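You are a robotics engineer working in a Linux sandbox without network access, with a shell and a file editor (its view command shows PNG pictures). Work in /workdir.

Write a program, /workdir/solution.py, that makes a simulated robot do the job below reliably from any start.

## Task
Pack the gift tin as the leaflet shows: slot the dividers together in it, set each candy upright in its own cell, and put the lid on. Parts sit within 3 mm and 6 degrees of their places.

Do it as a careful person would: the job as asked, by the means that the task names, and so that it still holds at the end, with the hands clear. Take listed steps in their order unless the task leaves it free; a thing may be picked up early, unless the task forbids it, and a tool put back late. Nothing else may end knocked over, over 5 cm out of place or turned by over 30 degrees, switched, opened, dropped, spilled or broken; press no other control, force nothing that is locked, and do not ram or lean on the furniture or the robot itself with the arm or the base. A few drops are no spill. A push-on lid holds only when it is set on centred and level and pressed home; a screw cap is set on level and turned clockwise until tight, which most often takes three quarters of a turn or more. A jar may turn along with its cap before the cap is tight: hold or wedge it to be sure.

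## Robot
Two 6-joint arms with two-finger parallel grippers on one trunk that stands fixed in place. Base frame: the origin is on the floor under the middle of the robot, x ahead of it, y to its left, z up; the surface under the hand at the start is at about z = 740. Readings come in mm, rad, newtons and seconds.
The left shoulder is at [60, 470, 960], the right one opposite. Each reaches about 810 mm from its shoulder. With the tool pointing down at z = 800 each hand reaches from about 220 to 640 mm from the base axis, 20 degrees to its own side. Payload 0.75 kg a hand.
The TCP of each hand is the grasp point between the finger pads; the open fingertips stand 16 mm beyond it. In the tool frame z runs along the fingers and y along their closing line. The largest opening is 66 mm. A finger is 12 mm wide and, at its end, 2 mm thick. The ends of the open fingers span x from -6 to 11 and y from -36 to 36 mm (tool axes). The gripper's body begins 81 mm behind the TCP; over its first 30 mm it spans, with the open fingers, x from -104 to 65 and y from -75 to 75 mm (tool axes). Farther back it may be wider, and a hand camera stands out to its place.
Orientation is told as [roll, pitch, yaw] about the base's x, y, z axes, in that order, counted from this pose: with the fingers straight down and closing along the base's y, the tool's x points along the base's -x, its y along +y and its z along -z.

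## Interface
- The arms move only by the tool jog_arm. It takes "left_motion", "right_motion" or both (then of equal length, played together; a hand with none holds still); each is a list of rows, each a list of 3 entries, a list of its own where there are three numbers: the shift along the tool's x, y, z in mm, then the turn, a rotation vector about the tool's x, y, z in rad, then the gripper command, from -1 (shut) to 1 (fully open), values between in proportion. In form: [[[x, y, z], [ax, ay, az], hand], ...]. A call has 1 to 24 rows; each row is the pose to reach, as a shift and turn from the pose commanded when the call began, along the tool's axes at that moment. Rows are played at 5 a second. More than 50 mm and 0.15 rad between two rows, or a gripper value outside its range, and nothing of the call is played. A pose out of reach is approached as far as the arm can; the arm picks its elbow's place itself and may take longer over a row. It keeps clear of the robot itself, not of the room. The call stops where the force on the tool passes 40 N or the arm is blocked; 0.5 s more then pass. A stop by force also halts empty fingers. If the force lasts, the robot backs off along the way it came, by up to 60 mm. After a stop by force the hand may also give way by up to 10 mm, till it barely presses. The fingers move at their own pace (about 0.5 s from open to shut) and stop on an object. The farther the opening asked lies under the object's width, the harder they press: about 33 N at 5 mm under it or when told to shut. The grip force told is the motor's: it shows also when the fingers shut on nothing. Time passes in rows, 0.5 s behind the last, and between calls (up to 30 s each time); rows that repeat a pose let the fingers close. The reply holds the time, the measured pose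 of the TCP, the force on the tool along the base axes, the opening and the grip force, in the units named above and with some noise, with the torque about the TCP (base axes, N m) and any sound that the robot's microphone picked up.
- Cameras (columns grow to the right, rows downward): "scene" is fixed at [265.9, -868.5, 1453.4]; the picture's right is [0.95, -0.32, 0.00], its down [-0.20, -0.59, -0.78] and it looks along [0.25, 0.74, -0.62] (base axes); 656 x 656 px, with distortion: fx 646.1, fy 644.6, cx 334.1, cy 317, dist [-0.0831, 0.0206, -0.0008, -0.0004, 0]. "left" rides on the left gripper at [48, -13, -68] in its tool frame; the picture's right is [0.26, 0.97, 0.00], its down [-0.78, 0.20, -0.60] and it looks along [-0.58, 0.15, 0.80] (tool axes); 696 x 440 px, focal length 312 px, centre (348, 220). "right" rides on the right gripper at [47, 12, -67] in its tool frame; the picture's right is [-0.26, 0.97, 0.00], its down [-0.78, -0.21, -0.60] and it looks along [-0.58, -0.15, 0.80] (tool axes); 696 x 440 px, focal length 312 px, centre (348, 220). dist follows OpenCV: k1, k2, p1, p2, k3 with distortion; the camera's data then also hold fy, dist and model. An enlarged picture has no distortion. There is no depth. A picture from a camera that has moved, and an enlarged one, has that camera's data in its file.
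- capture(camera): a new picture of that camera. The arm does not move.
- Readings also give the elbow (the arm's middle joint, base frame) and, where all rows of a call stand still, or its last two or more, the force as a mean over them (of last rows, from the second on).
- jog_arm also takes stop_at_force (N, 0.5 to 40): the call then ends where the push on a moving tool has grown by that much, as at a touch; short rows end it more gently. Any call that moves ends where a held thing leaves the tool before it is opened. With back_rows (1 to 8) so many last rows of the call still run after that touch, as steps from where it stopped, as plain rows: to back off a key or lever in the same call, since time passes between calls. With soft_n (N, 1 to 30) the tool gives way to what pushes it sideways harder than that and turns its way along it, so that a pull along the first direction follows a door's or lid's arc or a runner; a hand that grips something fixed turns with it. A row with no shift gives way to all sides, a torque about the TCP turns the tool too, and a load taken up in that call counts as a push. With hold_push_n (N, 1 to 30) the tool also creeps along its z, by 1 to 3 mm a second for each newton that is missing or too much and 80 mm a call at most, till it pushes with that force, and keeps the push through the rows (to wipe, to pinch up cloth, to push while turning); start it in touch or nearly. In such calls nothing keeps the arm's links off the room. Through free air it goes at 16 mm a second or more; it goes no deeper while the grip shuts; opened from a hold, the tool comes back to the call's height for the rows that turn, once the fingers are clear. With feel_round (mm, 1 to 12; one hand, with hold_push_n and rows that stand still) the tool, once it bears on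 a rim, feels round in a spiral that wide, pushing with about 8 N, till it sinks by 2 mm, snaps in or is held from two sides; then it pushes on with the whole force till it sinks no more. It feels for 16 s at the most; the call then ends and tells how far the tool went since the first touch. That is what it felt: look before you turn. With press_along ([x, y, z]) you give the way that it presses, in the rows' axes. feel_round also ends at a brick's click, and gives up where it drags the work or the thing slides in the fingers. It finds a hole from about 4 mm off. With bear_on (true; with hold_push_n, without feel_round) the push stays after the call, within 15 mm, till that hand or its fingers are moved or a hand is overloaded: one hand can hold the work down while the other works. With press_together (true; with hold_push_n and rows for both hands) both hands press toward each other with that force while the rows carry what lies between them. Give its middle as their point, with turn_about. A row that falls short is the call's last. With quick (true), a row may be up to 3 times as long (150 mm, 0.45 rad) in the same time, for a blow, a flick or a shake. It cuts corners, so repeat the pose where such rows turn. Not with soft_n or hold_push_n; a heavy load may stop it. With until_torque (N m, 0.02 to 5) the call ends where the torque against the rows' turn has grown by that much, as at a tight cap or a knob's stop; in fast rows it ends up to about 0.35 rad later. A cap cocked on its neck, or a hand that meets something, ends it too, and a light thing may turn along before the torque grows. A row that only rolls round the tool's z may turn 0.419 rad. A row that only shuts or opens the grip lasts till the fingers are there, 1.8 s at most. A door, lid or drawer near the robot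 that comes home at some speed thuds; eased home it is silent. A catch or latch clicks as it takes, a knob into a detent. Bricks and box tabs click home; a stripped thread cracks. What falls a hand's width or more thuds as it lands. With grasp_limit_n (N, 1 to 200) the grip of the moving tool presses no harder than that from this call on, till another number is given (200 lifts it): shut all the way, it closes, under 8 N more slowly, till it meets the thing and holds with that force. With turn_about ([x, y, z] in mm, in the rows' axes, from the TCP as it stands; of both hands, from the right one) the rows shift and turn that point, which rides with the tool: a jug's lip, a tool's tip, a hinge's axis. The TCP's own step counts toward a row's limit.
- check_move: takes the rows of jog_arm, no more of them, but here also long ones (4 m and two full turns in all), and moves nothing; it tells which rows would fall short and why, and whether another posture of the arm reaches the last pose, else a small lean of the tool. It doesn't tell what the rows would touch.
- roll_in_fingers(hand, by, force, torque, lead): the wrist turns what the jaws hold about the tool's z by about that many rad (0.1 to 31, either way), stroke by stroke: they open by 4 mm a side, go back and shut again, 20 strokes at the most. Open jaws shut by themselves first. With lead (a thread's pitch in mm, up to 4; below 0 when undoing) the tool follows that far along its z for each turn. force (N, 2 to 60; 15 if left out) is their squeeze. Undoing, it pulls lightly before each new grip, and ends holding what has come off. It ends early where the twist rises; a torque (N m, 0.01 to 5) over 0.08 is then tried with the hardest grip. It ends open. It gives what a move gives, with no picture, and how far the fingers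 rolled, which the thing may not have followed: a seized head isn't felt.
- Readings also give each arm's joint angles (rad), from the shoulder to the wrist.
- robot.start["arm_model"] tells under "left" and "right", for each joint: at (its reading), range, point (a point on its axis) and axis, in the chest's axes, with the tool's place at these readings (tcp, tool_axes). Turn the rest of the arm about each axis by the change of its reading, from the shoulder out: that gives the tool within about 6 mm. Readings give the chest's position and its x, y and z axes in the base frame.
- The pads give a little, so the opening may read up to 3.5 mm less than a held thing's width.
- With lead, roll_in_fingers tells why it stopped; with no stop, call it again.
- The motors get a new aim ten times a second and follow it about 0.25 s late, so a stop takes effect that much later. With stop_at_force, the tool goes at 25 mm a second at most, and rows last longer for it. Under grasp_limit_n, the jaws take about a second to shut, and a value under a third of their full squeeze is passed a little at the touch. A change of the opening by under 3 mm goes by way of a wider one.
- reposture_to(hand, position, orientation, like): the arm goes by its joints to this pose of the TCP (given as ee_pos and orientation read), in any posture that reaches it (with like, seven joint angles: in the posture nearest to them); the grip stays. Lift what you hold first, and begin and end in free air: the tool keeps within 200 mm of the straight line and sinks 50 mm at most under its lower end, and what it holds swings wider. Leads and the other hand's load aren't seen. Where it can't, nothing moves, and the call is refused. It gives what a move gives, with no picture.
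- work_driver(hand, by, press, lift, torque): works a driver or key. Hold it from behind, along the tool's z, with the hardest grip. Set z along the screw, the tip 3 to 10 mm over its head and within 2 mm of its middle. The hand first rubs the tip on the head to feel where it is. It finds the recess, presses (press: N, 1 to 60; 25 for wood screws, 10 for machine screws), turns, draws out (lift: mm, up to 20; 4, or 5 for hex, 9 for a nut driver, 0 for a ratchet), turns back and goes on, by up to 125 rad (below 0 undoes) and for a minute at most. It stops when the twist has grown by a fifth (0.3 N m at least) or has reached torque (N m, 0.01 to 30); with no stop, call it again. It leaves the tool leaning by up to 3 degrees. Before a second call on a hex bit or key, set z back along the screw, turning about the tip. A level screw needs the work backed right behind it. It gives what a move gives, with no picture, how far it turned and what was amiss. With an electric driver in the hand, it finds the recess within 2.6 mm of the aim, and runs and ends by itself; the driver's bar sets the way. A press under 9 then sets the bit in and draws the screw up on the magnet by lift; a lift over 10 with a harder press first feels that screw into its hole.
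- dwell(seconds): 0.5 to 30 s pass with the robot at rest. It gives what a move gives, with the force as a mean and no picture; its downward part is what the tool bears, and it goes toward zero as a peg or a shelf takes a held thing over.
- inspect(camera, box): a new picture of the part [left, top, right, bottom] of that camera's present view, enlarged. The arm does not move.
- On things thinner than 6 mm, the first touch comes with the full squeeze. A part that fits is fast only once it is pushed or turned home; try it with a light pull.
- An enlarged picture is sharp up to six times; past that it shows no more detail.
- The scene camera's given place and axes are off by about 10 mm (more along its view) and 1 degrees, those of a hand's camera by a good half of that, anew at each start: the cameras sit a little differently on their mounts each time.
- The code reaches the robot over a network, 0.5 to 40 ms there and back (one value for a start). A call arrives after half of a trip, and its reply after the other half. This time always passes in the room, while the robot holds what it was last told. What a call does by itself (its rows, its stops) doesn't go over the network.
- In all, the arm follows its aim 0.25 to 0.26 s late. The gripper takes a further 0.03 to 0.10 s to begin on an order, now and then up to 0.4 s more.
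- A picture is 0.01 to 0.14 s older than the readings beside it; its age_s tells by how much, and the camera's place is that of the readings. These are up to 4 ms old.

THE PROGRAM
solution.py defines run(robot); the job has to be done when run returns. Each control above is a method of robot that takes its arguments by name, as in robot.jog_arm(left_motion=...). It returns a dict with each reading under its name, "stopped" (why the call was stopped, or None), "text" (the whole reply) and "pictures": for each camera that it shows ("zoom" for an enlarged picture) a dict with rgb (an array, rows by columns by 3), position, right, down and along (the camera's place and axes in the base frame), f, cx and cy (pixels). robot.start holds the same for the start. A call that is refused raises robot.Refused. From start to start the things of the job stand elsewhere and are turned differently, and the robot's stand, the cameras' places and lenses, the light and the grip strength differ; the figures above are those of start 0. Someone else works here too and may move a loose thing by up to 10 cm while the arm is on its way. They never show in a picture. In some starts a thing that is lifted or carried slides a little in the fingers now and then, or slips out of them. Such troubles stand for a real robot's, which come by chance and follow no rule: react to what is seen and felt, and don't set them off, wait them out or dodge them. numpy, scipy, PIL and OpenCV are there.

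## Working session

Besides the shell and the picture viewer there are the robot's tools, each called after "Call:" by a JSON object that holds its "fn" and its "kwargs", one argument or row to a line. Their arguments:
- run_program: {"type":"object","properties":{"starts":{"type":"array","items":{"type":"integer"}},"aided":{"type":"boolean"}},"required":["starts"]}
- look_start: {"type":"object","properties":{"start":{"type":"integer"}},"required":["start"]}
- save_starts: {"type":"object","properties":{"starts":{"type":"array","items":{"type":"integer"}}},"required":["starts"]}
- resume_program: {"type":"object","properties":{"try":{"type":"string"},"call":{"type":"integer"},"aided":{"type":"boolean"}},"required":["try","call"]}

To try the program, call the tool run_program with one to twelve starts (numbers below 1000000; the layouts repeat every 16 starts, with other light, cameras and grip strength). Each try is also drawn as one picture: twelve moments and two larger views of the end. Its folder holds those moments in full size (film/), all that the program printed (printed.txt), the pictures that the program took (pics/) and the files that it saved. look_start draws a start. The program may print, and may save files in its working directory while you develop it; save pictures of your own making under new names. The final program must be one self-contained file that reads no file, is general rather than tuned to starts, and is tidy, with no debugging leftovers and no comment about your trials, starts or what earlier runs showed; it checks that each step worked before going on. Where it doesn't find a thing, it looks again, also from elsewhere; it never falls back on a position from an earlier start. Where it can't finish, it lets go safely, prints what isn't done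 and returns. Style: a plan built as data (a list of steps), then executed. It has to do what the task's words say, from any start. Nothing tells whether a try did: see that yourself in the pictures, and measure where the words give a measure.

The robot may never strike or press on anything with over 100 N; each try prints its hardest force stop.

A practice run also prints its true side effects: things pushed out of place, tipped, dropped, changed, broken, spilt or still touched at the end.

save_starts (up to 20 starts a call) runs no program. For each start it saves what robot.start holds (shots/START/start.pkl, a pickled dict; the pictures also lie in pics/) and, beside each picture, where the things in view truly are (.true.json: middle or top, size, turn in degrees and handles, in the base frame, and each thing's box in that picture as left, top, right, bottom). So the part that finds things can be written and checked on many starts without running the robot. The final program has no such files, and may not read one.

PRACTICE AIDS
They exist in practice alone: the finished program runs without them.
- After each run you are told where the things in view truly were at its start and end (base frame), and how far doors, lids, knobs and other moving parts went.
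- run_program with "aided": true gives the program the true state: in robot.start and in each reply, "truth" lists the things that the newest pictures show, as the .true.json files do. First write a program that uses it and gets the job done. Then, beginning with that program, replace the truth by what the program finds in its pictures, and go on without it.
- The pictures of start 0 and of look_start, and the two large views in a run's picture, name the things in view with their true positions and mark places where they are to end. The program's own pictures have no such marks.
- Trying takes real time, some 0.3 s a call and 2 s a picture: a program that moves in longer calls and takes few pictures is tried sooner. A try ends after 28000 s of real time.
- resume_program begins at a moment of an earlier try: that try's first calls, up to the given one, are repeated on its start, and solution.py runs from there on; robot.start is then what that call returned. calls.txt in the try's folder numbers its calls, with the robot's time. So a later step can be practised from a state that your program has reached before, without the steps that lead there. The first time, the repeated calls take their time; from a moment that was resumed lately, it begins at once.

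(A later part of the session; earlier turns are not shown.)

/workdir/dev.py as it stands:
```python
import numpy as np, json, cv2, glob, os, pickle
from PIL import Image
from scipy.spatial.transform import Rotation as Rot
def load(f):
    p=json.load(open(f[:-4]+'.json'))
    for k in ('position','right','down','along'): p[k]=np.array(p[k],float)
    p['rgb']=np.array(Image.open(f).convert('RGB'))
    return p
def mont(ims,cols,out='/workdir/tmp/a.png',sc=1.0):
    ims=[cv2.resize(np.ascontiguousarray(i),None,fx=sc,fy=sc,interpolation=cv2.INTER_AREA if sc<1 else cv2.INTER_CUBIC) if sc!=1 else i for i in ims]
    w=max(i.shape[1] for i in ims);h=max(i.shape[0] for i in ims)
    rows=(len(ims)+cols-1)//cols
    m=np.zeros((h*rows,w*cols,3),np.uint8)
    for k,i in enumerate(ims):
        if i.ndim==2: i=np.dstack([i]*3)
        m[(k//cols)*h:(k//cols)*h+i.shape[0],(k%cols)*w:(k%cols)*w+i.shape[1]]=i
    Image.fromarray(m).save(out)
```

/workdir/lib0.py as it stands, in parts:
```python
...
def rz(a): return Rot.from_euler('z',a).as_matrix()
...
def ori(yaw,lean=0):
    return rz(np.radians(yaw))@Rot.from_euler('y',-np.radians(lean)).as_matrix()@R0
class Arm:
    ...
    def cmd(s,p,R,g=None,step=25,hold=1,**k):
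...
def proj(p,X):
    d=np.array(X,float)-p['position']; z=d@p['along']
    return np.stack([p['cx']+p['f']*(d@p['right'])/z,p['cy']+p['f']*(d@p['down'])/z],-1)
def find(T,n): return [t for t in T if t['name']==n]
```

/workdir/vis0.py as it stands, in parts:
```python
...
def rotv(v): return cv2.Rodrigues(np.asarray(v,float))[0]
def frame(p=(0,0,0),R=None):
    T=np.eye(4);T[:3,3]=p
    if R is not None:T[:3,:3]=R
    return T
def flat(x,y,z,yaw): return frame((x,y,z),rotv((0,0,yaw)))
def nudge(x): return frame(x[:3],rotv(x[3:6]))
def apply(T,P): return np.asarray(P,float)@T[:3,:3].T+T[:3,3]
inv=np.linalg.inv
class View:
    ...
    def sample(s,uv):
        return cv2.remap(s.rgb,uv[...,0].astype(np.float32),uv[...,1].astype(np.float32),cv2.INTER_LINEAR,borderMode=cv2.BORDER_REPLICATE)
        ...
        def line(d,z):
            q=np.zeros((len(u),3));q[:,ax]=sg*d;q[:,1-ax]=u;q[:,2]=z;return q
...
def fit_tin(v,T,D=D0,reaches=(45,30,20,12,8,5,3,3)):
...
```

```bash
cd /workdir; cat > kin0.py <<'E'
from vis0 import *
SH={'left':np.array([60.,470,960]),'right':np.array([60.,-470,960])}
R0=np.diag([-1.,1.,-1.])
SG={'left':np.array([-1,1,1,-1,1,-1.]),'right':np.ones(6)}
def read_pose(r,h): return frame(r[h+'_ee_pos'],Rot.from_euler('xyz',r[h+'_orientation']).as_matrix()@R0)
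def read_q(r,h): return np.array(r[h+'_joint angles'])[[0,1,3,4,5,6]]*SG[h]
def chain(h,q):
    T=frame(SH[h]);out=[]
    for off,ax,a in (((0,0,0),2,q[0]),((0,0,0),1,q[1]),((60,0,300),1,q[2]-np.pi/2),((0,0,0),0,q[3]),((300,0,0),1,q[4]),((0,0,0),0,q[5])):
        T=T@frame(off,rotv(np.eye(3)[ax]*a)); out.append((T[:3,3].copy(),T[:3,ax].copy(),T))
    return T@frame((200,0,0),np.array([[0,0,1.],[0,1,0],[-1,0,0]])),out
def fk(h,q): return chain(h,q)[0]
def diff(A,B): return np.r_[A[:3,3]-B[:3,3],cv2.Rodrigues(A[:3,:3]@B[:3,:3].T)[0].ravel()]
def jac(h,q):
    T,o=chain(h,q); return np.column_stack([np.r_[np.cross(a,T[:3,3]-p),a] for p,a,_ in o])
def refine(h,T,q):
    for i in range(5): q=q+np.linalg.lstsq(jac(h,q),diff(T,fk(h,q)),rcond=None)[0]
    return q
def grav(h,q):
    T,o=chain(h,q)
    ms=[(1,apply(o[1][2],[10,0,200]),0.8),(2,apply(o[2][2],[180,0,0]),0.75),(5,apply(T,[-10,0,-110]),0.75)]
    return np.array([sum(np.cross(c-p,[0,0,-9.81e-3*m])@a for l,c,m in ms if l>=j) for j,(p,a,_) in enumerate(o)])
E
cat > tmp/t3.py <<'E'
import sys; sys.path.insert(0,'/workdir')
from dev import *; from kin0 import *
np.set_printoptions(precision=2,suppress=True,linewidth=170)
D=np.array([91,83,42,3,4.])
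out={}
for s in (13,2,16):
    tin,log=pickle.load(open(f'runs/006_start{s}/log.pkl','rb'))
    W=flat(*tin['centre'][:2],740,np.radians(tin['yaw']))
    for e in log:
        h=e['h'];v=View(e['pic']); T,I=fit_tin(v,inv(v.T)@W,D)
        e['T']=T;e['I']=I;e['vT']=v.T;e['q']=read_q(e['r'],h);e['P']=read_pose(e['r'],h)
        e['W']=W
    out[s]=log
    print(s,[ (int(e['I']['ok'].sum())) for e in log])
    d=np.array([diff(fk(e['h'],e['q']),e['P']) for e in log]);print(d.mean(0),d.std(0)*[1,1,1,1e3,1e3,1e3])
    for h in ('left','right'):
        m=np.array([diff(inv(e['P'])@e['vT'],np.eye(4)) for e in log if e['h']==h]);print(h,m.mean(0),m.std(0)*[1,1,1,1e3,1e3,1e3])
pickle.dump(out,open('tmp/cal.pkl','wb'))
for e in out[13][:45]:
    d=diff(e['W']@inv(e['T']),e['vT']);print(e['tag'],e['I']['ok'].sum(),e['q'],d[:3],np.degrees(d[3:]))
E
python3 tmp/t3.py
```

```text
13 [203, 222, 178, 177, 203, 170, 237, 128, 182, 226, 246, 231, 160, 183, 241, 274, 212, 242, 155, 197, 242, 222, 128, 206, 196, 182, 109, 200, 185, 201, 119, 192, 199, 207, 198, 190, 177, 186, 102, 188, 141, 117, 78, 55, 52, 172, 181, 220, 210, 197, 190, 205, 207, 150, 190, 185, 181, 147, 198, 239, 233, 221, 161, 169, 245, 195, 177, 189, 145, 226, 215, 216, 216, 217, 213, 223, 223, 227, 229, 210, 213, 200, 213, 219, 214, 172, 127, 111, 103, 84]
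[ 0.18  0.02 -0.55 -0.    0.    0.  ] [0.33 0.35 0.37 1.21 1.1  1.24]
left [ 47.22 -13.19 -68.14  -0.54  -0.42   1.27] [0.5  0.42 0.19 0.96 1.12 0.6 ]
right [ 46.83  12.49 -67.81  -0.45  -0.58   1.76] [0.2  0.41 0.18 1.13 0.93 0.73]
2 [188, 185, 200, 177, 189, 193, 194, 180, 171, 200, 164, 169, 224, 179, 183, 164, 188, 192, 167, 190, 191, 136, 170, 206, 175, 168, 207, 192, 170, 181, 205, 189, 195, 184, 173, 184, 174, 183, 202, 183, 140, 126, 117, 115, 80, 221, 194, 198, 197, 223, 180, 214, 185, 197, 202, 188, 176, 224, 165, 168, 173, 230, 188, 181, 225, 179, 188, 145, 216, 133, 46, 68, 106, 37, 213, 76, 74, 108, 217, 44, 38, 32, 46, 201, 75, 36, 33, 37, 39, 25]
[ 0.24  0.04 -0.48  0.    0.   -0.  ] [0.27 0.35 0.38 1.29 1.18 1.26]
left [ 46.58 -12.63 -68.09  -0.54  -0.42   1.26] [0.2  0.4  0.17 0.56 0.78 0.65]
right [ 46.93  12.35 -67.77  -0.45  -0.58   1.76] [0.43 0.51 0.15 0.9  1.04 0.52]
16 [192, 215, 192, 204, 214, 196, 180, 136, 179, 201, 158, 211, 238, 191, 189, 167, 195, 184, 190, 175, 145, 177, 214, 193, 149, 178, 175, 180, 182, 178, 185, 180, 178, 177, 178, 179, 171, 179, 178, 180, 144, 118, 99, 95, 86, 176, 227, 188, 202, 263, 194, 248, 261, 226, 203, 245, 190, 209, 192, 201, 243, 183, 204, 218, 238, 231, 192, 196, 204, 171, 172, 164, 172, 195, 150, 185, 175, 182, 174, 165, 173, 175, 173, 145, 174, 138, 111, 84, 70, 50]
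[ 0.17  0.02 -0.5  -0.    0.    0.  ] [0.31 0.4  0.34 1.07 1.02 1.13]
left [ 46.55 -12.33 -68.05  -0.54  -0.42   1.26] [0.22 0.38 0.19 0.93 0.73 0.53]
right [ 47.49  13.26 -67.82  -0.45  -0.58   1.76] [0.57 0.36 0.21 1.03 0.78 0.68]
 203 [-1.03  0.75  0.99  0.02  1.39 -1.29] [ 3.17 -1.02  2.4 ] [-3.75  0.04  1.68]
 222 [-0.6   0.92  0.77 -0.25  1.54  1.94] [-15.2   -3.58   0.6 ] [-2.28 -1.23  2.26]
 178 [-0.72  0.5   1.7  -0.29  0.78  0.94] [ -4.95 -11.7    1.85] [-2.3  -0.69  2.78]
 177 [-0.9   0.76  0.99  0.02  1.55  0.14] [ -6.02 -10.08  -4.67] [-3.24 -0.69  1.76]
 203 [-0.81  0.62  1.17  0.07  1.41  1.1 ] [-12.13  -7.32  -4.36] [-3.25 -0.77  1.75]
 170 [-0.72  0.4   1.5  -0.07  1.22  0.95] [ -6.42 -11.44  -1.2 ] [-2.69 -0.46  2.  ]
 237 [-0.85  0.56  1.13  0.1   1.55  0.8 ] [ -7.54 -11.46  -4.18] [-2.77 -0.09  1.57]
 128 [-0.92  0.73  0.96 -0.02  1.63 -0.09] [ -6.62   2.29 -18.67] [-5.49 -3.05  1.84]
 182 [-1.16  0.62  1.2   0.16  1.29 -1.29] [ 2.12 -4.19  2.59] [-3.76  0.32  1.37]
 226 [-0.7   0.8   0.95 -0.11  1.41  1.81] [-15.95  -4.39  -0.75] [-2.6  -1.32  2.08]
 246 [-0.59  0.81  0.92 -0.18  1.49  1.84] [-14.67  -4.6    0.03] [-2.33 -1.5   2.2 ]
 231 [-0.96  0.59  1.19 -0.03  1.45 -0.39] [ -0.16 -13.    -1.88] [-2.58 -0.25  2.09]
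 160 [-0.95  0.39  1.6   0.01  1.07 -0.11] [ 14.12   5.9  -15.56] [-7.39  0.52  0.66]
 183 [-0.54  0.61  1.32 -0.34  1.21  1.68] [-13.43  -6.39   1.67] [-2.02 -1.62  2.79]
 241 [-0.96  0.79  0.78 -0.11  1.63 -1.09] [2.97 1.69 1.02] [-4.18 -0.07  1.53]
 274 [-0.88  0.69  0.99  0.18  1.58  1.08] [-11.58  -6.62  -5.71] [-3.3  -0.46  1.36]
 212 [-1.2   0.81  1.04  0.37  1.3  -1.68] [ 1.62 -2.71  4.49] [-3.71  0.67  0.97]
 242 [-0.92  0.77  0.87  0.17  1.68  0.75] [-9.98 -7.96 -6.26] [-3.28 -0.36  1.28]
 155 [-1.12  0.6   1.52  0.35  0.89 -1.21] [ 2.09 -8.45  2.5 ] [-3.56  0.38  1.5 ]
 197 [-0.63  0.45  1.48 -0.2   1.15  1.32] [-10.14 -10.83  -1.2 ] [-2.42 -1.13  2.45]
 242 [-1.03  0.85  0.78  0.04  1.5  -1.53] [2.87 2.61 4.28] [-4.07  0.13  1.31]
 222 [-1.24  0.76  1.16  0.38  1.25 -1.62] [ 0.9  -4.02  4.42] [-3.64  0.81  1.11]
 128 [-0.68  0.58  1.52 -0.31  0.93  1.26] [ -6.98 -10.04   0.09] [-2.37 -0.74  2.58]
 206 [-0.79  0.68  1.19 -0.    1.26  1.26] [-12.24  -6.94  -3.56] [-3.25 -0.67  1.97]
b 196 [-0.88  0.51  1.52 -0.    1.11  0.  ] [ -2.14 -12.91  -1.35] [-2.86 -0.44  2.21]
b 182 [-0.9   0.51  1.56 -0.    1.1  -0.02] [ -2.92 -13.88  -0.85] [-2.66 -0.45  2.33]
b 109 [-0.93  0.48  1.6  -0.    1.08 -0.04] [  7.16  -8.31 -26.25] [-5.6  -3.06  2.25]
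b 200 [-0.91  0.48  1.57 -0.    1.09 -0.02] [ -2.94 -13.93  -0.94] [-2.7  -0.39  2.29]
b 185 [-0.89  0.47  1.61 -0.    1.07 -0.  ] [ -3.02 -14.02  -1.02] [-2.72 -0.53  2.39]
b 201 [-0.9   0.47  1.57 -0.    1.09 -0.02] [ -2.64 -14.    -0.5 ] [-2.67 -0.41  2.27]
b 119 [-0.92  0.5   1.51 -0.    1.12 -0.04] [ 17.07   9.43 -18.78] [-8.6   0.91  0.45]
b 192 [-0.91  0.5   1.56 -0.    1.1  -0.02] [ -2.8  -14.22  -0.89] [-2.68 -0.45  2.33]
b 199 [-0.9   0.48  1.55 -0.    1.14 -0.02] [ -2.66 -13.96  -1.07] [-2.66 -0.42  2.29]
b 207 [-0.9   0.48  1.56 -0.    1.1  -0.02] [ -3.09 -14.41  -0.62] [-2.65 -0.42  2.29]
b 198 [-0.9   0.51  1.57 -0.    1.04 -0.02] [ -2.6  -13.93  -0.85] [-2.75 -0.38  2.28]
b 190 [-0.9   0.51  1.57 -0.    1.09 -0.02] [ -3.04 -14.06  -1.12] [-2.66 -0.48  2.34]
b 177 [-0.9   0.51  1.56 -0.    1.09 -0.15] [ -1.37 -13.12  -1.95] [-2.85 -0.57  2.31]
b 186 [-0.9   0.51  1.56  0.    1.09 -0.02] [ -2.95 -14.12  -0.93] [-2.65 -0.46  2.3 ]
b 102 [-0.9   0.51  1.57  0.    1.09  0.11] [  6.69  -7.13 -31.48] [-6.33 -3.78  2.22]
b 188 [-0.9   0.51  1.56 -0.    1.09 -0.02] [ -3.06 -14.04  -0.9 ] [-2.67 -0.46  2.32]
g 141 [-0.9   0.5   1.56 -0.    1.09 -0.02] [ -2.78 -13.87  -1.77] [-2.78 -0.53  2.38]
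g 117 [-0.9   0.5   1.57 -0.    1.09 -0.02] [ -2.91 -14.01  -2.01] [-2.77 -0.6   2.35]
g 78 [-0.9   0.5   1.56 -0.    1.1  -0.02] [11.7   0.19 -3.07] [-3.05 -0.6   2.21]
g 55 [-0.9   0.5   1.56 -0.    1.09 -0.02] [ 9.61 -0.53 -9.78] [-4.09 -1.46  2.16]
g 52 [-0.9   0.5   1.56 -0.    1.09 -0.02] [ 31.14   3.5  -17.11] [-5.5   5.13 -0.05]
```

```bash
cd /workdir; cat > tmp/t4.py <<'E'
import sys; sys.path.insert(0,'/workdir')
from dev import *; from kin0 import *
from scipy.optimize import least_squares
np.set_printoptions(precision=2,suppress=True,linewidth=170)
D=np.array([91,83,42,3,4.])
out=pickle.load(open('tmp/cal.pkl','rb'))
for s,log in out.items():
  for h in ('left','right'):
    E=[e for e in log if e['h']==h and e['tag']!='g']
    M=[inv(e['P'])@e['vT'] for e in E]; M0=frame(np.mean([m[:3,3] for m in M],0),Rot.from_matrix([m[:3,:3] for m in M]).mean().as_matrix())
    qp=E[0]['q']
    for e in E:
        e['qq']=refine(h,e['vT']@inv(M0),e['q']); e['g']=grav(h,e['qq']); e['qc']=refine(h,frame(e['cp'],e['cR']),e['q'])
        e['dir']=np.clip((e['qc']-e['qq'])/0.003,-1,1)
    def cam(x,e):
        q=e['qq']+x[:6]/57.3+x[6:12]*e['g']/57.3+x[24:30]*e['dir']/57.3
        return fk(h,q)@frame(x[12:15])@M0@nudge(np.r_[0,0,0,x[15:18]/57.3])
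    def Wt(x,e): return e['W']@nudge(np.r_[x[18:21],x[21:24]/57.3])
    def res(x,sg,full=False):
        o=np.array([diff(inv(cam(x,e))@Wt(x,e),e['T']) for e in E])*[1,1,1,57.3,57.3,57.3]
        if full: return o
        return np.r_[(o/[.4,.4,.5,.2,.2,.15]).ravel(),x/sg]
    for name,sg in (('off',np.r_[[3]*6,[1e-3]*6,[5]*3,[1]*3,.5,.5,.3,.01,.01,.4,[1e-3]*6]),('off+g',np.r_[[3]*6,[1]*6,[5]*3,[1]*3,.5,.5,.3,.01,.01,.4,[1e-3]*6]),('all',np.r_[[3]*6,[1]*6,[5]*3,[1]*3,5,5,3,1,1,1,[.2]*6])):
        r=least_squares(res,np.zeros(30),args=(sg,),loss='soft_l1',x_scale=sg,max_nfev=25)
        o=res(r.x,sg,True)
        print(s,h,name,'mad',np.median(abs(o[:24]),0)*1.48,'\n    off',r.x[:6],'g',r.x[6:12],'mount',r.x[12:18],'\n    W',r.x[18:24],'bl',r.x[24:])
        if name=='off':
            for e in E: e['T'],e['I']=fit_tin(View(e['pic']),inv(cam(r.x,e))@Wt(r.x,e),D,(10,6,4,3,3))
        for e in E: e['x']=r.x
pickle.dump(out,open('tmp/cal2.pkl','wb'))
E
time python3 tmp/t4.py
```

```text
13 left off mad [0.43 0.39 0.56 0.31 0.32 0.12] 
    off [-0.21  0.24 -0.82 -1.4  -2.17 -0.91] g [ 0.  0.  0.  0. -0.  0.] mount [-8.97 -1.54  2.28  0.18 -0.15 -0.13] 
    W [-0.02 10.15 -0.02 -0.    0.01 -0.85] bl [-0.  0. -0. -0. -0.  0.]
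13 left off+g mad [0.25 0.38 0.52 0.29 0.29 0.1 ] 
    off [-0.23  0.07 -0.85 -1.39 -2.15 -0.98] g [0.   0.02 0.03 0.   0.31 0.01] mount [-8.98 -2.03  2.12  0.2  -0.09 -0.08] 
    W [-0.02  9.62 -0.04 -0.    0.   -0.82] bl [-0.  0. -0. -0. -0.  0.]
13 left all mad [0.34 0.24 0.45 0.27 0.25 0.1 ] 
    off [-0.13  1.09 -1.34 -1.29 -2.45 -0.93] g [ 0.   -0.04  0.09  0.24  0.65 -0.  ] mount [-9.2  -2.06  4.44  0.16 -0.03 -0.03] 
    W [-1.32 11.71 -5.71  0.02  0.23 -0.8 ] bl [-0.01  0.01 -0.01 -0.02 -0.02  0.01]
13 right off mad [0.37 0.39 0.57 0.22 0.34 0.12] 
    off [-0.21  0.1  -0.83  0.66  1.1  -1.95] g [0. 0. 0. 0. 0. 0.] mount [-4.14  0.46  4.55 -0.41  0.34 -0.04] 
    W [-0.26 -0.1  -0.03  0.01  0.   -0.56] bl [ 0.  0. -0.  0.  0.  0.]
13 right off+g mad [0.4  0.41 0.54 0.19 0.34 0.11] 
    off [-0.2  -0.3  -0.58  0.65  1.06 -1.96] g [ 0.    0.04 -0.05 -0.05  0.18  0.01] mount [-4.13  0.3   4.8  -0.38  0.35 -0.03] 
    W [-0.05 -0.06 -0.01  0.01  0.   -0.54] bl [ 0.  0. -0.  0.  0.  0.]
13 right all mad [0.29 0.35 0.32 0.19 0.36 0.1 ] 
    off [-0.02 -0.26 -0.57  0.42  0.91 -1.98] g [ 0.    0.03 -0.05  0.09  0.29 -0.01] mount [-4.39  0.78  5.98 -0.48  0.12 -0.22] 
    W [-1.11 -0.87 -0.42  0.49  0.3  -0.28] bl [ 0.01 -0.   -0.01  0.02  0.    0.02]
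2 left off mad [0.32 0.28 0.47 0.11 0.3  0.17] 
    off [ 0.13  0.05 -0.35  0.48  1.74 -2.28] g [ 0.  0. -0. -0. -0. -0.] mount [ 1.68  3.33  1.71 -0.19  0.03 -0.38] 
    W [-0.12  2.79 -0.09 -0.   -0.    0.03] bl [-0.  0. -0. -0.  0.  0.]
2 left off+g mad [0.2  0.17 0.53 0.09 0.29 0.16] 
    off [ 0.08  0.38 -0.27  0.52  1.84 -2.31] g [ 0.   -0.01 -0.12 -0.18 -0.14  0.01] mount [ 1.6   3.76  0.83 -0.15 -0.01 -0.44] 
    W [-0.12  1.88 -0.06 -0.   -0.    0.03] bl [-0.  0. -0. -0.  0.  0.]
2 left all mad [0.29 0.17 0.36 0.09 0.29 0.16] 
    off [ 0.08 -0.25 -0.07  0.5   1.66 -2.29] g [ 0.    0.01 -0.02  0.18 -0.09  0.  ] mount [ 2.23  3.43  2.71 -0.32 -0.01 -0.43] 
    W [-0.59  2.88  0.19 -0.24 -0.08  0.  ] bl [-0.   -0.   -0.   -0.01  0.    0.04]
2 right off mad [0.4  0.46 1.25 0.38 0.18 0.44] 
    off [ 0.96  1.04 -1.34 -3.01  1.57 -4.19] g [ 0. -0.  0.  0. -0. -0.] mount [ 3.8   1.06  7.64  0.65  0.53 -0.  ] 
    W [-0.66 -0.2   0.12  0.01  0.   -0.41] bl [-0.  0.  0.  0. -0.  0.]
2 right off+g mad [0.34 0.33 0.57 0.25 0.16 0.13] 
    off [ 1.34  0.28 -0.23 -3.19  1.33 -4.21] g [-0.    0.   -0.05  0.59 -0.12  0.06] mount [ 4.25  1.9  10.1   0.3   0.44 -0.07] 
    W [-4.86  0.11 -0.1  -0.   -0.   -0.22] bl [ 0. -0. -0. -0.  0.  0.]
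2 right all mad [0.31 0.2  0.49 0.18 0.16 0.1 ] 
    off [ 1.18  0.15 -0.3  -3.4   1.19 -4.2 ] g [-0.   -0.01  0.02  0.39 -0.21 -0.04] mount [ 4.19  1.62  9.93  0.37  0.42 -0.16] 
    W [-3.52 -1.62  0.59 -0.17 -0.34 -0.23] bl [ 0.01 -0.02 -0.02 -0.01 -0.02  0.  ]
16 left off mad [0.24 0.3  0.72 0.09 0.16 0.11] 
    off [-0.8   0.45 -0.58 -2.63 -3.82 -0.17] g [ 0. -0.  0.  0.  0.  0.] mount [-4.87  3.7  -0.98  0.5   0.19  0.04] 
    W [-0.06 15.59  0.15 -0.   -0.   -1.47] bl [-0.  0. -0.  0.  0.  0.]
16 left off+g mad [0.21 0.22 0.73 0.08 0.12 0.12] 
    off [-0.73  0.41 -1.94 -2.64 -3.86 -0.19] g [ 0.   -0.02  0.46  0.38  0.16 -0.  ] mount [-4.74  3.67 -0.44  0.44  0.2   0.05] 
    W [-0.47 14.42  0.08 -0.   -0.   -1.36] bl [ 0.  0. -0. -0.  0.  0.]
16 left all mad [0.22 0.15 0.69 0.11 0.13 0.14] 
    off [-0.07  0.87 -1.75 -2.69 -3.62 -0.26] g [ 0.   -0.01  0.25 -0.11  0.07  0.  ] mount [-5.1   4.02 -2.83  0.69  0.13 -0.02] 
    W [-6.71 10.65 -0.47 -0.23 -0.41 -0.66] bl [-0.    0.   -0.01 -0.01  0.    0.  ]
16 right off mad [0.22 0.3  0.93 0.23 0.2  0.13] 
    off [ 1.19  0.2  -0.41 -3.7   0.85 -3.15] g [ 0. -0.  0.  0. -0. -0.] mount [-3.19 -2.03 -1.32  0.7   0.45  0.05] 
    W [ 2.7   1.1   0.04 -0.   -0.   -0.01] bl [ 0. -0.  0. -0. -0.  0.]
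16 right off+g mad [0.31 0.21 0.72 0.21 0.16 0.13] 
    off [ 1.21  0.61 -1.03 -3.71  0.81 -3.14] g [ 0.   -0.05  0.2   0.07 -0.16 -0.02] mount [-3.09 -2.05 -1.4   0.69  0.46  0.06] 
    W [ 2.75  1.13 -0.07 -0.    0.   -0.  ] bl [-0.  0.  0.  0. -0.  0.]
16 right all mad [0.2  0.18 0.58 0.13 0.17 0.1 ] 
    off [ 1.06  0.24 -0.93 -3.66  0.63 -3.24] g [-0.   -0.07  0.28  0.36 -0.26 -0.02] mount [-3.05 -2.26  0.52  0.61  0.47  0.07] 
    W [ 1.86  1.89  0.64 -0.31  0.18 -0.06] bl [ 0.    0.    0.01  0.03 -0.    0.  ]
real	1m1.698s
user	1m1.324s
sys	0m0.480s
```

```bash
cd /workdir; cat > tmp/t5.py <<'E'
import sys; sys.path.insert(0,'/workdir')
from dev import *; from kin0 import *
np.set_printoptions(precision=1,suppress=True,linewidth=170)
out=pickle.load(open('tmp/cal2.pkl','rb'))
for s,log in out.items():
  for h in ('left','right'):
    E=[e for e in log if e['h']==h and e['tag']!='g']
    d=np.array([refine(h,frame(e['cp'],e['cR']),e['q'])-refine(h,e['P'],e['q']) for e in E])*1e3
    q=np.array([e['qq'] for e in E]); dq=np.diff(q,axis=0); d=d[1:]
    print(s,h,' | '.join('%5.1f(%.1f) %5.1f(%.1f)'%(d[dq[:,j]>.02,j].mean(),d[dq[:,j]>.02,j].std(),d[dq[:,j]<-.02,j].mean(),d[dq[:,j]<-.02,j].std()) for j in range(6)))
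E
python3 tmp/t5.py
cat > solution.py <<'E'
exec(open('/workdir/lib0.py').read())
def run(robot):
    L=Arm(robot,'left');Rr=Arm(robot,'right'); log=[]
    T=robot.start['truth']
    def look(a,tag,pt=None,w=100):
        r=robot.capture(camera=a.h); p=r['pictures'][a.h]; z=None
        if pt is not None:
            u=proj(p,pt); u=np.clip(u,[w,w*.63],[696-w,440-w*.63])
            z=robot.inspect(camera=a.h,box=[int(u[0]-w),int(u[1]-w*.63),int(u[0]+w),int(u[1]+w*.63)])['pictures']['zoom']
        rr=robot.dwell(seconds=0.5)
        log.append(dict(h=a.h,pic=p,zoom=z,r={k:v for k,v in rr.items() if k not in('pictures','truth')},tag=tag))
    Rr.cmd([330,-130,960],ori(75,50))
    for yaw,g in ((-105,1),(-105,0.1),(-15,0.1),(75,0.1),(30,0.1)):
        L.cmd([380,90,960],ori(yaw),g=g,hold=3)
        look(Rr,'fingers',[380,90,990],150)
    L.cmd([330,350,1000],ori(0),g=1)
    Rr.cmd([330,-130,900],ori(0))
    for n in ('pecan praline','divinity candy','pecan chocolate','foil truffle'):
        c=min(find(T,n),key=lambda t:np.hypot(t['centre'][0]-60,t['centre'][1]+470))['centre']; c=np.array(c)
        az=np.degrees(np.arctan2(c[1]+470,c[0]-60)); u=rz(np.radians(az))[:,0]
        Rr.cmd(c+[0,0,110]-u*70,ori(az,0)); look(Rr,n,c,70)
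        Rr.cmd(c+[0,0,60]-u*70,ori(az,30)); look(Rr,n,c,70)
        Rr.cmd(c+[0,0,60],ori(az,0)); look(Rr,n,c,90)
        if n in('pecan praline','foil truffle'):
            Rr.cmd(c+[0,0,14],ori(az,0)); look(Rr,n)
            r=Rr.cmd(c+[0,0,14],ori(az,0),g=-1,hold=4,grasp_limit_n=15); look(Rr,n); print(r['right_gripper_width'],r['right_grasp_force'],Rr.p)
            r=Rr.cmd(c+[0,0,14],ori(az,0),g=1,hold=4)
        Rr.cmd(c+[0,0,110],ori(az,0))
    pickle.dump((T,log),open('log.pkl','wb'))
E
```

```text
13 left   1.6(1.2)  -2.4(2.4) |  12.0(3.4) -16.3(16.1) |   3.2(7.2)  -5.8(7.0) |   1.6(3.8)   4.7(2.4) |   2.4(4.8)  -1.1(4.2) |   2.1(4.3)  -3.3(3.2)
13 right   2.2(2.5)  -2.4(2.2) |   2.4(3.2) -25.6(15.8) |   9.5(4.9)   0.2(7.0) |   6.3(4.7)   6.3(2.4) |  -0.4(4.6)  -6.3(3.7) |   0.6(3.5)  -8.2(4.5)
2 left   1.9(1.3)  -0.8(1.5) |   9.2(4.3) -23.6(10.3) |   4.8(6.7)  -4.5(7.7) |   0.1(3.2)  -0.3(1.8) |  -0.8(5.7)  -2.7(4.5) |   3.5(2.8)  -0.5(3.4)
2 right 101.1(191.2) 157.0(162.7) | -257.7(1536.0) 398.9(172.7) | -554.5(316.1) 519.6(2874.0) | -1451.3(4233.4) 119.4(147.9) | -343.3(1634.1) 341.2(175.6) | 2553.1(3484.4) 1382.2(736.1)
16 left   2.0(1.3)  -2.3(1.0) |  12.2(3.6) -23.4(13.0) |   1.6(6.8)  -9.7(7.8) |   2.6(3.1)   3.5(3.2) |   3.1(4.4)  -2.3(4.8) |   1.2(3.4)  -3.0(3.0)
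16 right   2.1(2.0)  -3.4(1.4) |   5.3(4.5) -24.5(14.7) |   6.6(5.3)   2.1(8.3) |   2.7(2.7)   1.4(4.2) |  -0.9(5.3)  -5.2(4.6) |   1.2(4.7)  -6.1(3.0)
```

Call:
{"fn": "run_program", "kwargs": {
  "starts": [5],
  "aided": true
}}

```text
start 5: the program ran to its end; ended at 89 s after 89 calls; force stops 0; side effects: none; picture: runs/007_start5/film.png
truly, at the start (base frame, mm): gift tin middle [494.0, 69.0, 761.0], turned -93.0 degrees; short divider middle [395.0, 380.0, 756.0], turned -6.0 degrees; long divider middle [391.0, 340.0, 756.0], turned -6.0 degrees; short divider middle [387.0, 301.0, 756.0], turned -6.0 degrees; long divider middle [382.0, 261.0, 756.0], turned -6.0 degrees; pecan praline middle [555.0, -110.0, 759.0], turned -41.0 degrees; divinity candy middle [621.0, 66.0, 755.0], turned -156.0 degrees; pecan chocolate middle [346.0, 123.0, 755.0], turned -93.0 degrees; pecan praline middle [371.0, 181.0, 755.0], turned -3.0 degrees; foil truffle middle [389.0, -173.0, 755.0], turned -92.0 degrees; pecan praline middle [376.0, -88.0, 755.0], turned 98.0 degrees; pecan chocolate middle [314.0, -121.0, 755.0], turned 41.0 degrees; divinity candy middle [562.0, -202.0, 759.0], turned -167.0 degrees; pecan praline middle [287.0, -3.0, 755.0], turned -138.0 degrees; window lid middle [633.0, 359.0, 759.0], turned -79.0 degrees; divider block middle [389.0, 321.0, 747.0], turned -96.0 degrees
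truly, at the end (base frame, mm): gift tin middle [494.0, 69.0, 761.0], turned -93.0 degrees; short divider middle [395.0, 380.0, 756.0], turned -6.0 degrees; long divider middle [391.0, 340.0, 756.0], turned -6.0 degrees; short divider middle [387.0, 301.0, 756.0], turned -6.0 degrees; long divider middle [382.0, 261.0, 756.0], turned -6.0 degrees; pecan praline middle [555.0, -110.0, 759.0], turned -41.0 degrees; divinity candy middle [621.0, 66.0, 755.0], turned -156.0 degrees; pecan chocolate middle [346.0, 123.0, 755.0], turned -93.0 degrees; pecan praline middle [371.0, 181.0, 755.0], turned -3.0 degrees; foil truffle middle [391.0, -175.0, 755.0], turned -92.0 degrees; pecan praline middle [379.0, -91.0, 755.0], turned 98.0 degrees; pecan chocolate middle [314.0, -121.0, 755.0], turned 41.0 degrees; divinity candy middle [562.0, -202.0, 759.0], turned -167.0 degrees; pecan praline middle [287.0, -3.0, 755.0], turned -138.0 degrees; window lid middle [633.0, 359.0, 759.0], turned -79.0 degrees; candy tray middle [550.0, -200.0, 744.0], turned -94.0 degrees
29.1 13.7 [377.9 -84.3 774.6]
31.4 14.4 [ 389.6 -170.1  773.6]
```

```bash
cd /workdir; cat > tmp/t6.py <<'E'
import sys; sys.path.insert(0,'/workdir')
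from dev import *
T,log=pickle.load(open('runs/007_start5/log.pkl','rb'))
mont([e['zoom']['rgb'] for e in log[:4]],2,'tmp/a.png')
mont([e['zoom']['rgb'][:,120:576] for e in log[5:] if e['zoom']],6,'tmp/b.png',0.55)
mont([e['pic']['rgb'] for e in log[5:] if not e['zoom']],2,'tmp/c.png',0.7)
E
python3 tmp/t6.py
```

```text
(no output)
```

View /workdir/tmp/a.png

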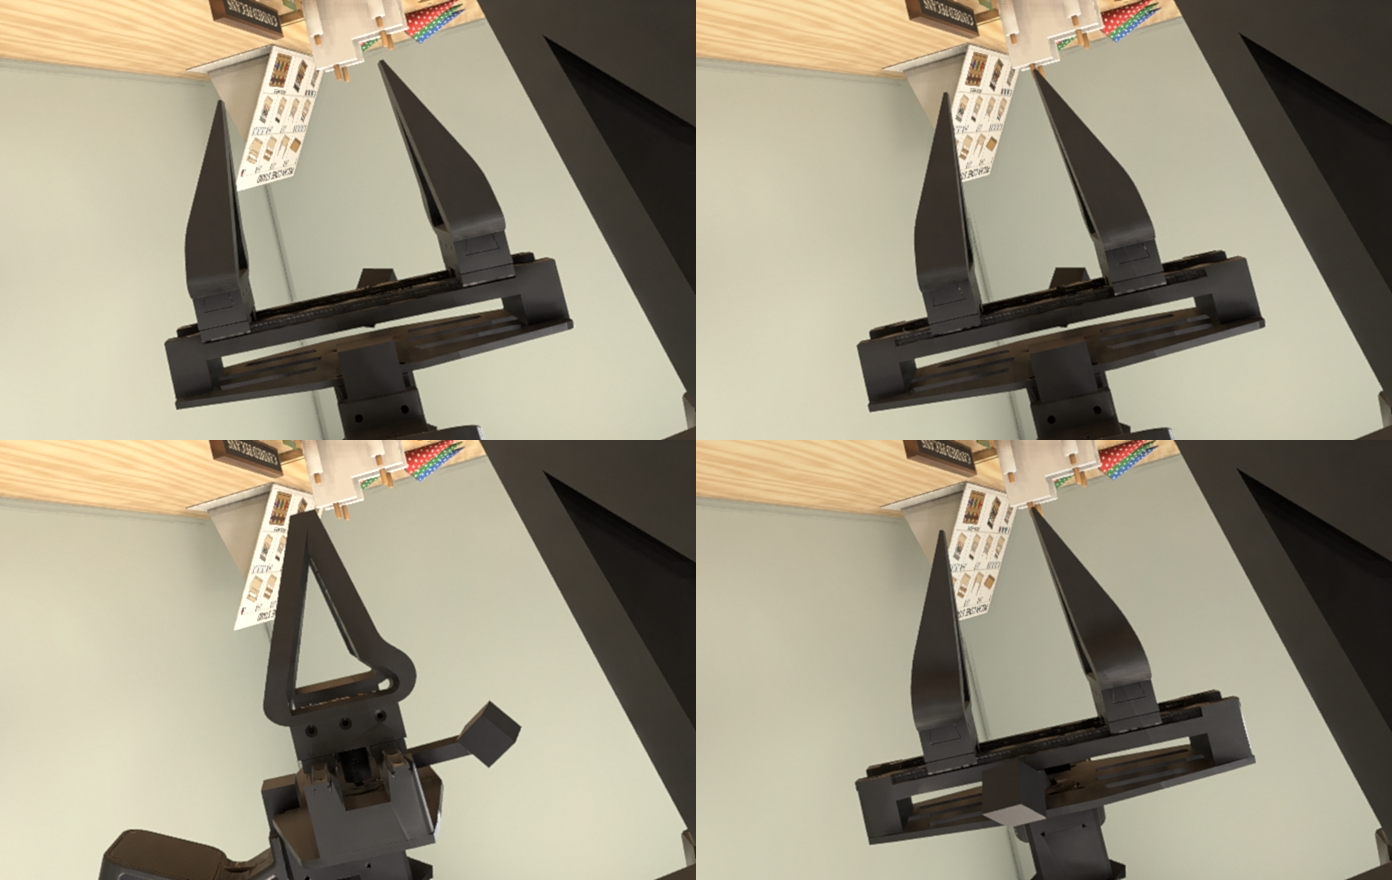

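View /workdir/tmp/b.png

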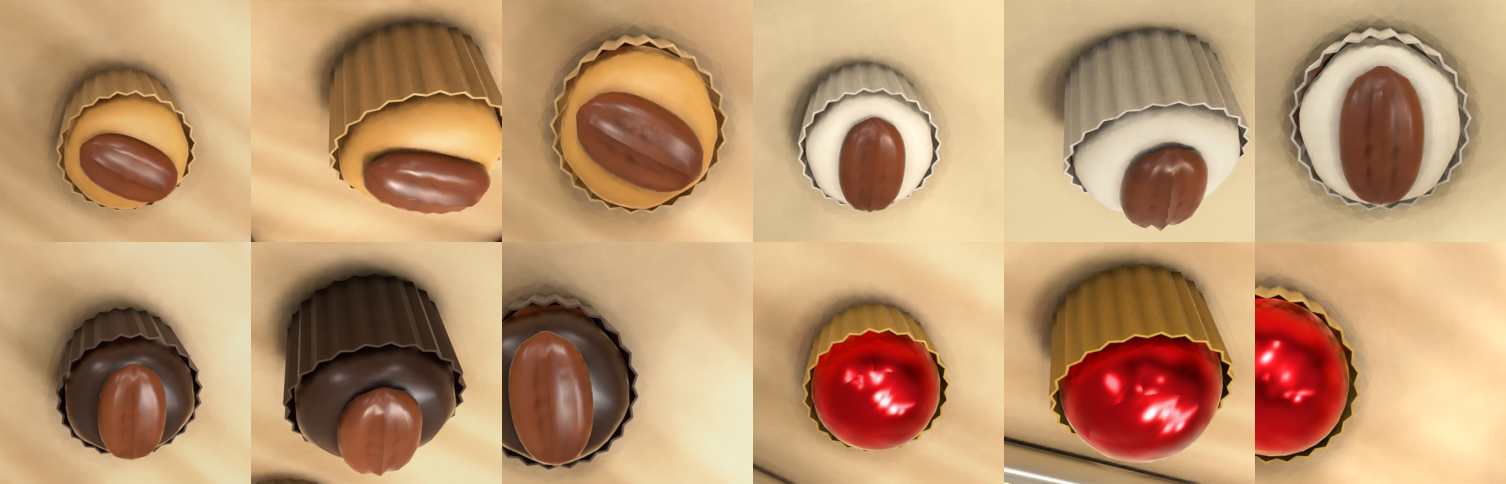

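View /workdir/tmp/c.png

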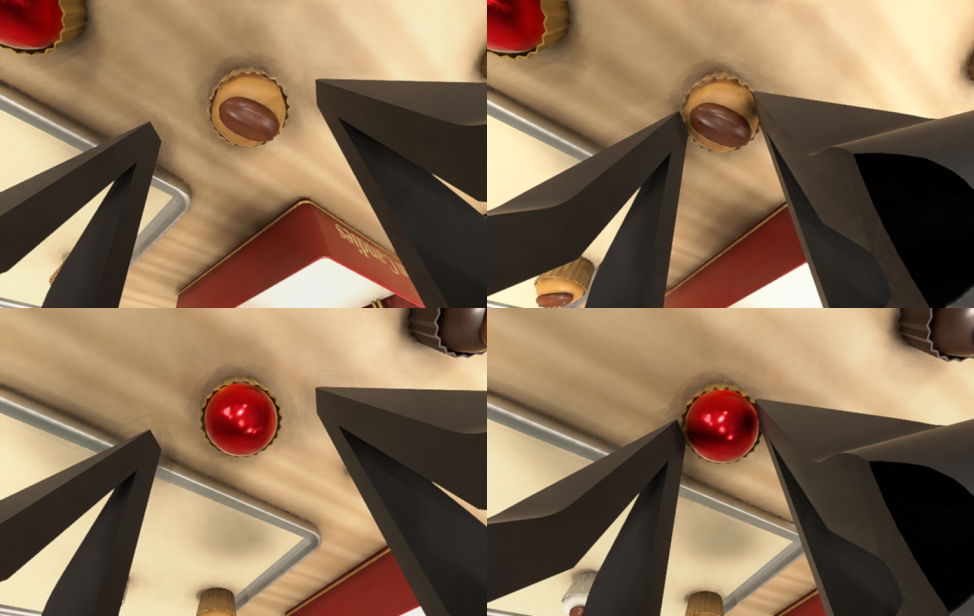

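```bash
cd /workdir; cat > tmp/t7.py <<'E'
import sys; sys.path.insert(0,'/workdir')
from dev import *; from kin0 import *
ims=[]
for s in range(16):
    v=View(load(f'shots/{s}/pics/000_scene.png'))
    X,Y=np.meshgrid(np.arange(900,200,-3.),np.arange(650,-600,-3.),indexing='ij')
    P=np.dstack([X,Y,X*0+740]); uv=v.px(apply(inv(v.T),P)); im=v.sample(uv).astype(np.uint8)
    im[~((uv>0)&(uv<655)).all(-1)]=0
    px=lambda x,y:(int((650-y)/3),int((900-x)/3))
    for y in (470,-470): cv2.circle(im,px(60,y),195,(0,0,255),1)
    for x in (250,700): cv2.line(im,px(x,650),px(x,-600),(0,160,0),1)
    cv2.putText(im,str(s),(3,20),0,0.7,(255,0,255),2)
    ims.append(im)
mont(ims,4)
E
python3 tmp/t7.py
```

```text
(no output)
```

View /workdir/tmp/a.png

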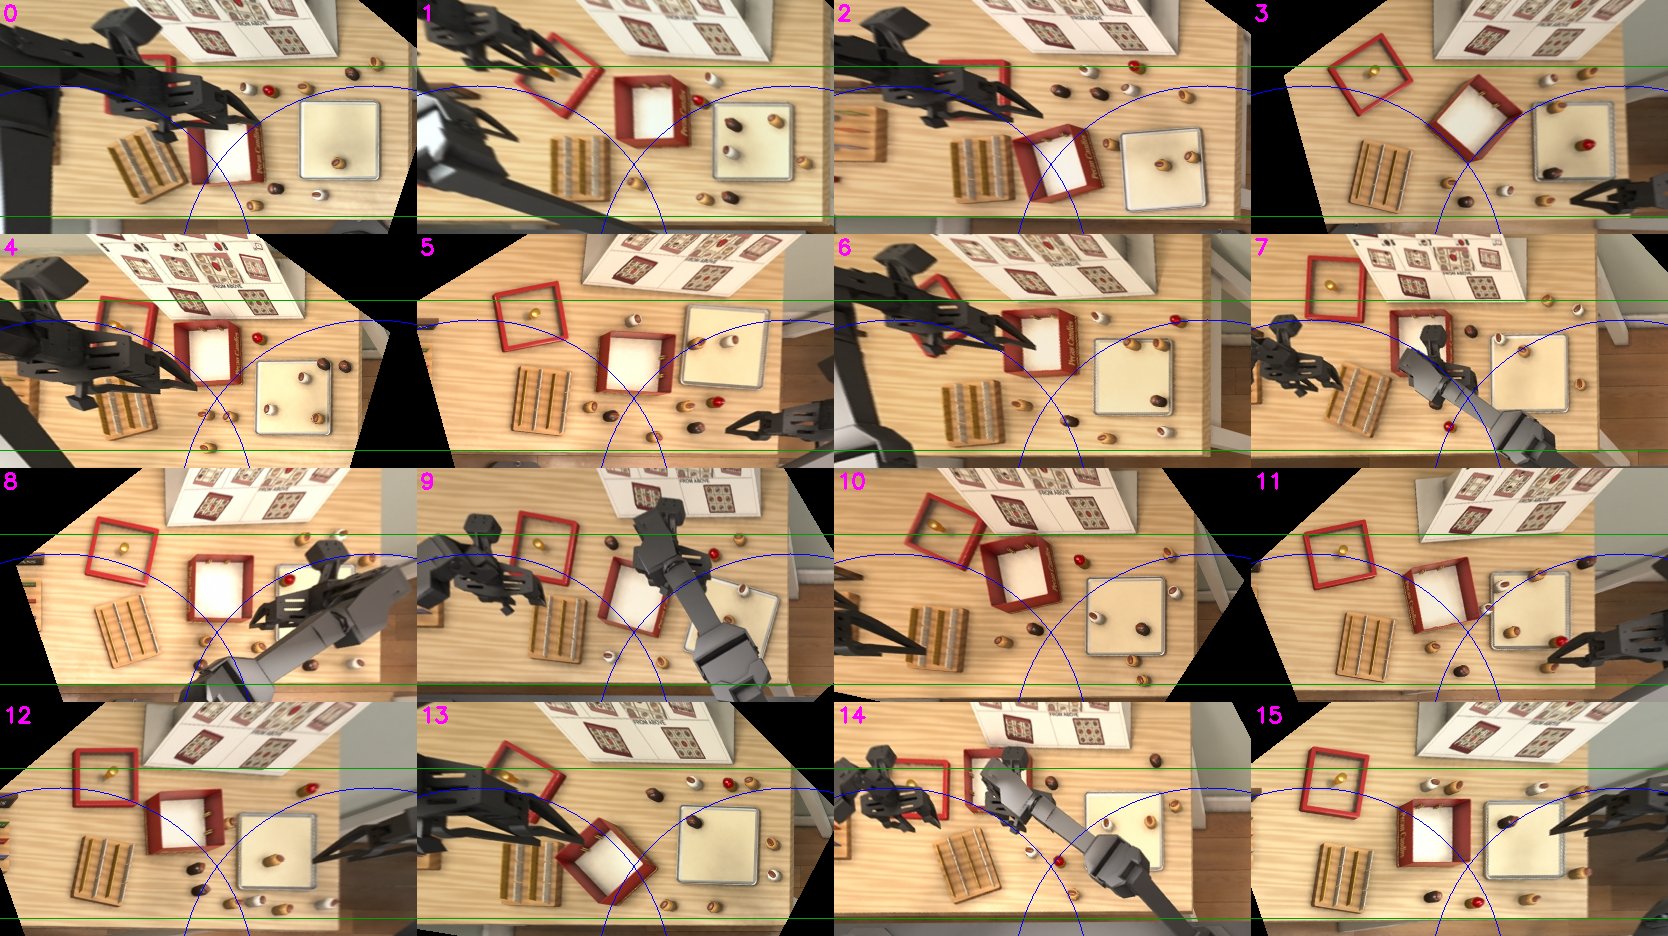

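```bash
cd /workdir; cat > solution.py <<'E'
import sys; sys.path.insert(0,'/workdir')
import pickle
from kin0 import *
def tool(p,yaw,lean=0): return frame(p,rotv((0,0,np.radians(yaw)))@rotv((0,-np.radians(lean),0))@R0)
def run(robot):
    h='left'; log=[]
    S=dict(cmd=read_pose(robot.start,h),q=read_q(robot.start,h),g=-1.)
    def play(Ts,tag,**k):
        I=inv(S['cmd']); rows=[[(I@T)[:3,3].tolist(),cv2.Rodrigues((I@T)[:3,:3])[0].ravel().tolist(),S['g']] for T in Ts]
        r=robot.jog_arm(left_motion=rows,**k); S['cmd']=Ts[-1]
        P=read_pose(r,h); S['P']=P; S['q']=refine(h,P,read_q(r,h)); S['qc']=refine(h,S['cmd'],S['q'])
        log.append(dict(tag=tag,rows=rows,cmd=S['cmd'],P=P,q=S['q'],qc=S['qc'],qr=read_q(r,h),f=r['left_wrist_force'],stopped=r['stopped'],t=r['clock'],text=r['text']))
    def line(T,tag,step=30,**k):
        A=S['cmd'];d=diff(T,A);n=int(max(1,np.ceil(np.linalg.norm(d[:3])/step),np.ceil(np.linalg.norm(d[3:])/.13)))
        play([frame(A[:3,3]+d[:3]*i/n,rotv(d[3:]*i/n)@A[:3,:3]) for i in range(1,n+1)],tag,**k)
    robot.jog_arm(right_motion=[[[0,-20.*i,0],[0,0,0],1] for i in range(1,6)])
    T0=tool([345,10,850],-20)
    line(T0,'go')
    q0=S['qc'].copy()
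    for j in range(6):
        amp=[12,45,25,14,14,14][j];st=[1,2.5,1.5,1.5,1.5,1.5][j]
        for a in np.r_[np.arange(0,amp,st),np.arange(amp,-amp,-st),np.arange(-amp,0.1,st)]:
            q=q0.copy();q[j]+=a*1e-3; play([fk(h,q)],('ramp',j,a))
    for k in range(6):
        for T in (tool([420,300,830],10),tool([300,400,900],60),T0): line(T,'loop')
    line(tool([300,380,900],0),'go'); line(tool([420,520,800],0),'go')
    pickle.dump(log,open('log.pkl','wb'))
    line(tool([275,480,800],0),'go')
    line(tool([275,480,740],0),'touch',step=5,stop_at_force=6)
    S['cmd']=S['P']
    play([S['cmd']]*3,'hold'); 
    for k in range(6): line(S['cmd']@frame((0,0,4)),'push')
    for k in range(10): line(S['cmd']@frame((0,0,-4)),'up')
    line(tool([345,10,900],-20),'go');line(T0,'go')
    line(tool([545,-100,900],-20),'far');play([S['cmd']]*2,'hold');line(T0,'back')
    pickle.dump(log,open('log.pkl','wb'))
E
cat > tmp/t8.py <<'E'
import sys; sys.path.insert(0,'/workdir')
from dev import *; from kin0 import *
np.set_printoptions(precision=1,suppress=True,linewidth=200)
log=pickle.load(open(sys.argv[1],'rb'))
q0=log[0]['qc']
for j in range(6):
    print(j,' '.join('%.0f:%.1f'%(e['tag'][2],(e['q'][j]-q0[j])*1e3) for e in log if e['tag'][0]=='ramp' and e['tag'][1]==j))
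for e in log:
    if e['tag'][0]!='ramp': print(e['tag'],(e['qc']-e['q'])*1e3,diff(e['cmd'],e['P'])[:3],e['P'][2,3].round(1),e['f'],e['stopped'])
E
```

```text
(no output)
```

Call:
{"fn": "run_program", "kwargs": {
  "starts": [15]
}}

```text
start 15: the program ran to its end; ended at 308 s after 353 calls; force stops 3, the hardest at 48 N; side effects: none; picture: runs/008_start15/film.png
truly, at the start (base frame, mm): gift tin middle [487.0, 121.0, 761.0], turned 0.0 degrees; short divider middle [374.0, 432.0, 756.0], turned -9.0 degrees; long divider middle [367.0, 393.0, 756.0], turned -9.0 degrees; short divider middle [361.0, 353.0, 756.0], turned -9.0 degrees; long divider middle [354.0, 314.0, 756.0], turned -9.0 degrees; pecan praline middle [295.0, -174.0, 755.0], turned -59.0 degrees; divinity candy middle [622.0, -196.0, 755.0], turned 90.0 degrees; pecan chocolate middle [522.0, -105.0, 759.0], turned 136.0 degrees; pecan praline middle [610.0, -325.0, 755.0], turned 44.0 degrees; foil truffle middle [287.0, -13.0, 755.0], turned 42.0 degrees; pecan praline middle [372.0, -322.0, 755.0], turned -162.0 degrees; pecan chocolate middle [305.0, 109.0, 755.0], turned -177.0 degrees; divinity candy middle [637.0, 119.0, 755.0], turned 69.0 degrees; pecan praline middle [627.0, 49.0, 755.0], turned -21.0 degrees; window lid middle [647.0, 397.0, 759.0], turned -9.0 degrees; candy tray middle [475.0, -170.0, 744.0], turned -90.0 degrees
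truly, at the end (base frame, mm): gift tin middle [487.0, 121.0, 761.0], turned 0.0 degrees; short divider middle [374.0, 432.0, 756.0], turned -9.0 degrees; long divider middle [367.0, 393.0, 756.0], turned -9.0 degrees; short divider middle [361.0, 353.0, 756.0], turned -9.0 degrees; long divider middle [354.0, 314.0, 756.0], turned -9.0 degrees; pecan praline middle [295.0, -174.0, 755.0], turned -59.0 degrees; divinity candy middle [622.0, -196.0, 755.0], turned 90.0 degrees; pecan chocolate middle [522.0, -105.0, 759.0], turned 136.0 degrees; pecan praline middle [610.0, -325.0, 755.0], turned 44.0 degrees; foil truffle middle [287.0, -13.0, 755.0], turned 42.0 degrees; pecan praline middle [372.0, -322.0, 755.0], turned -162.0 degrees; pecan chocolate middle [305.0, 109.0, 755.0], turned -177.0 degrees; divinity candy middle [637.0, 119.0, 755.0], turned 69.0 degrees; pecan praline middle [627.0, 49.0, 755.0], turned -21.0 degrees; window lid middle [647.0, 397.0, 759.0], turned -9.0 degrees; candy tray middle [475.0, -170.0, 744.0], turned -90.0 degrees
```

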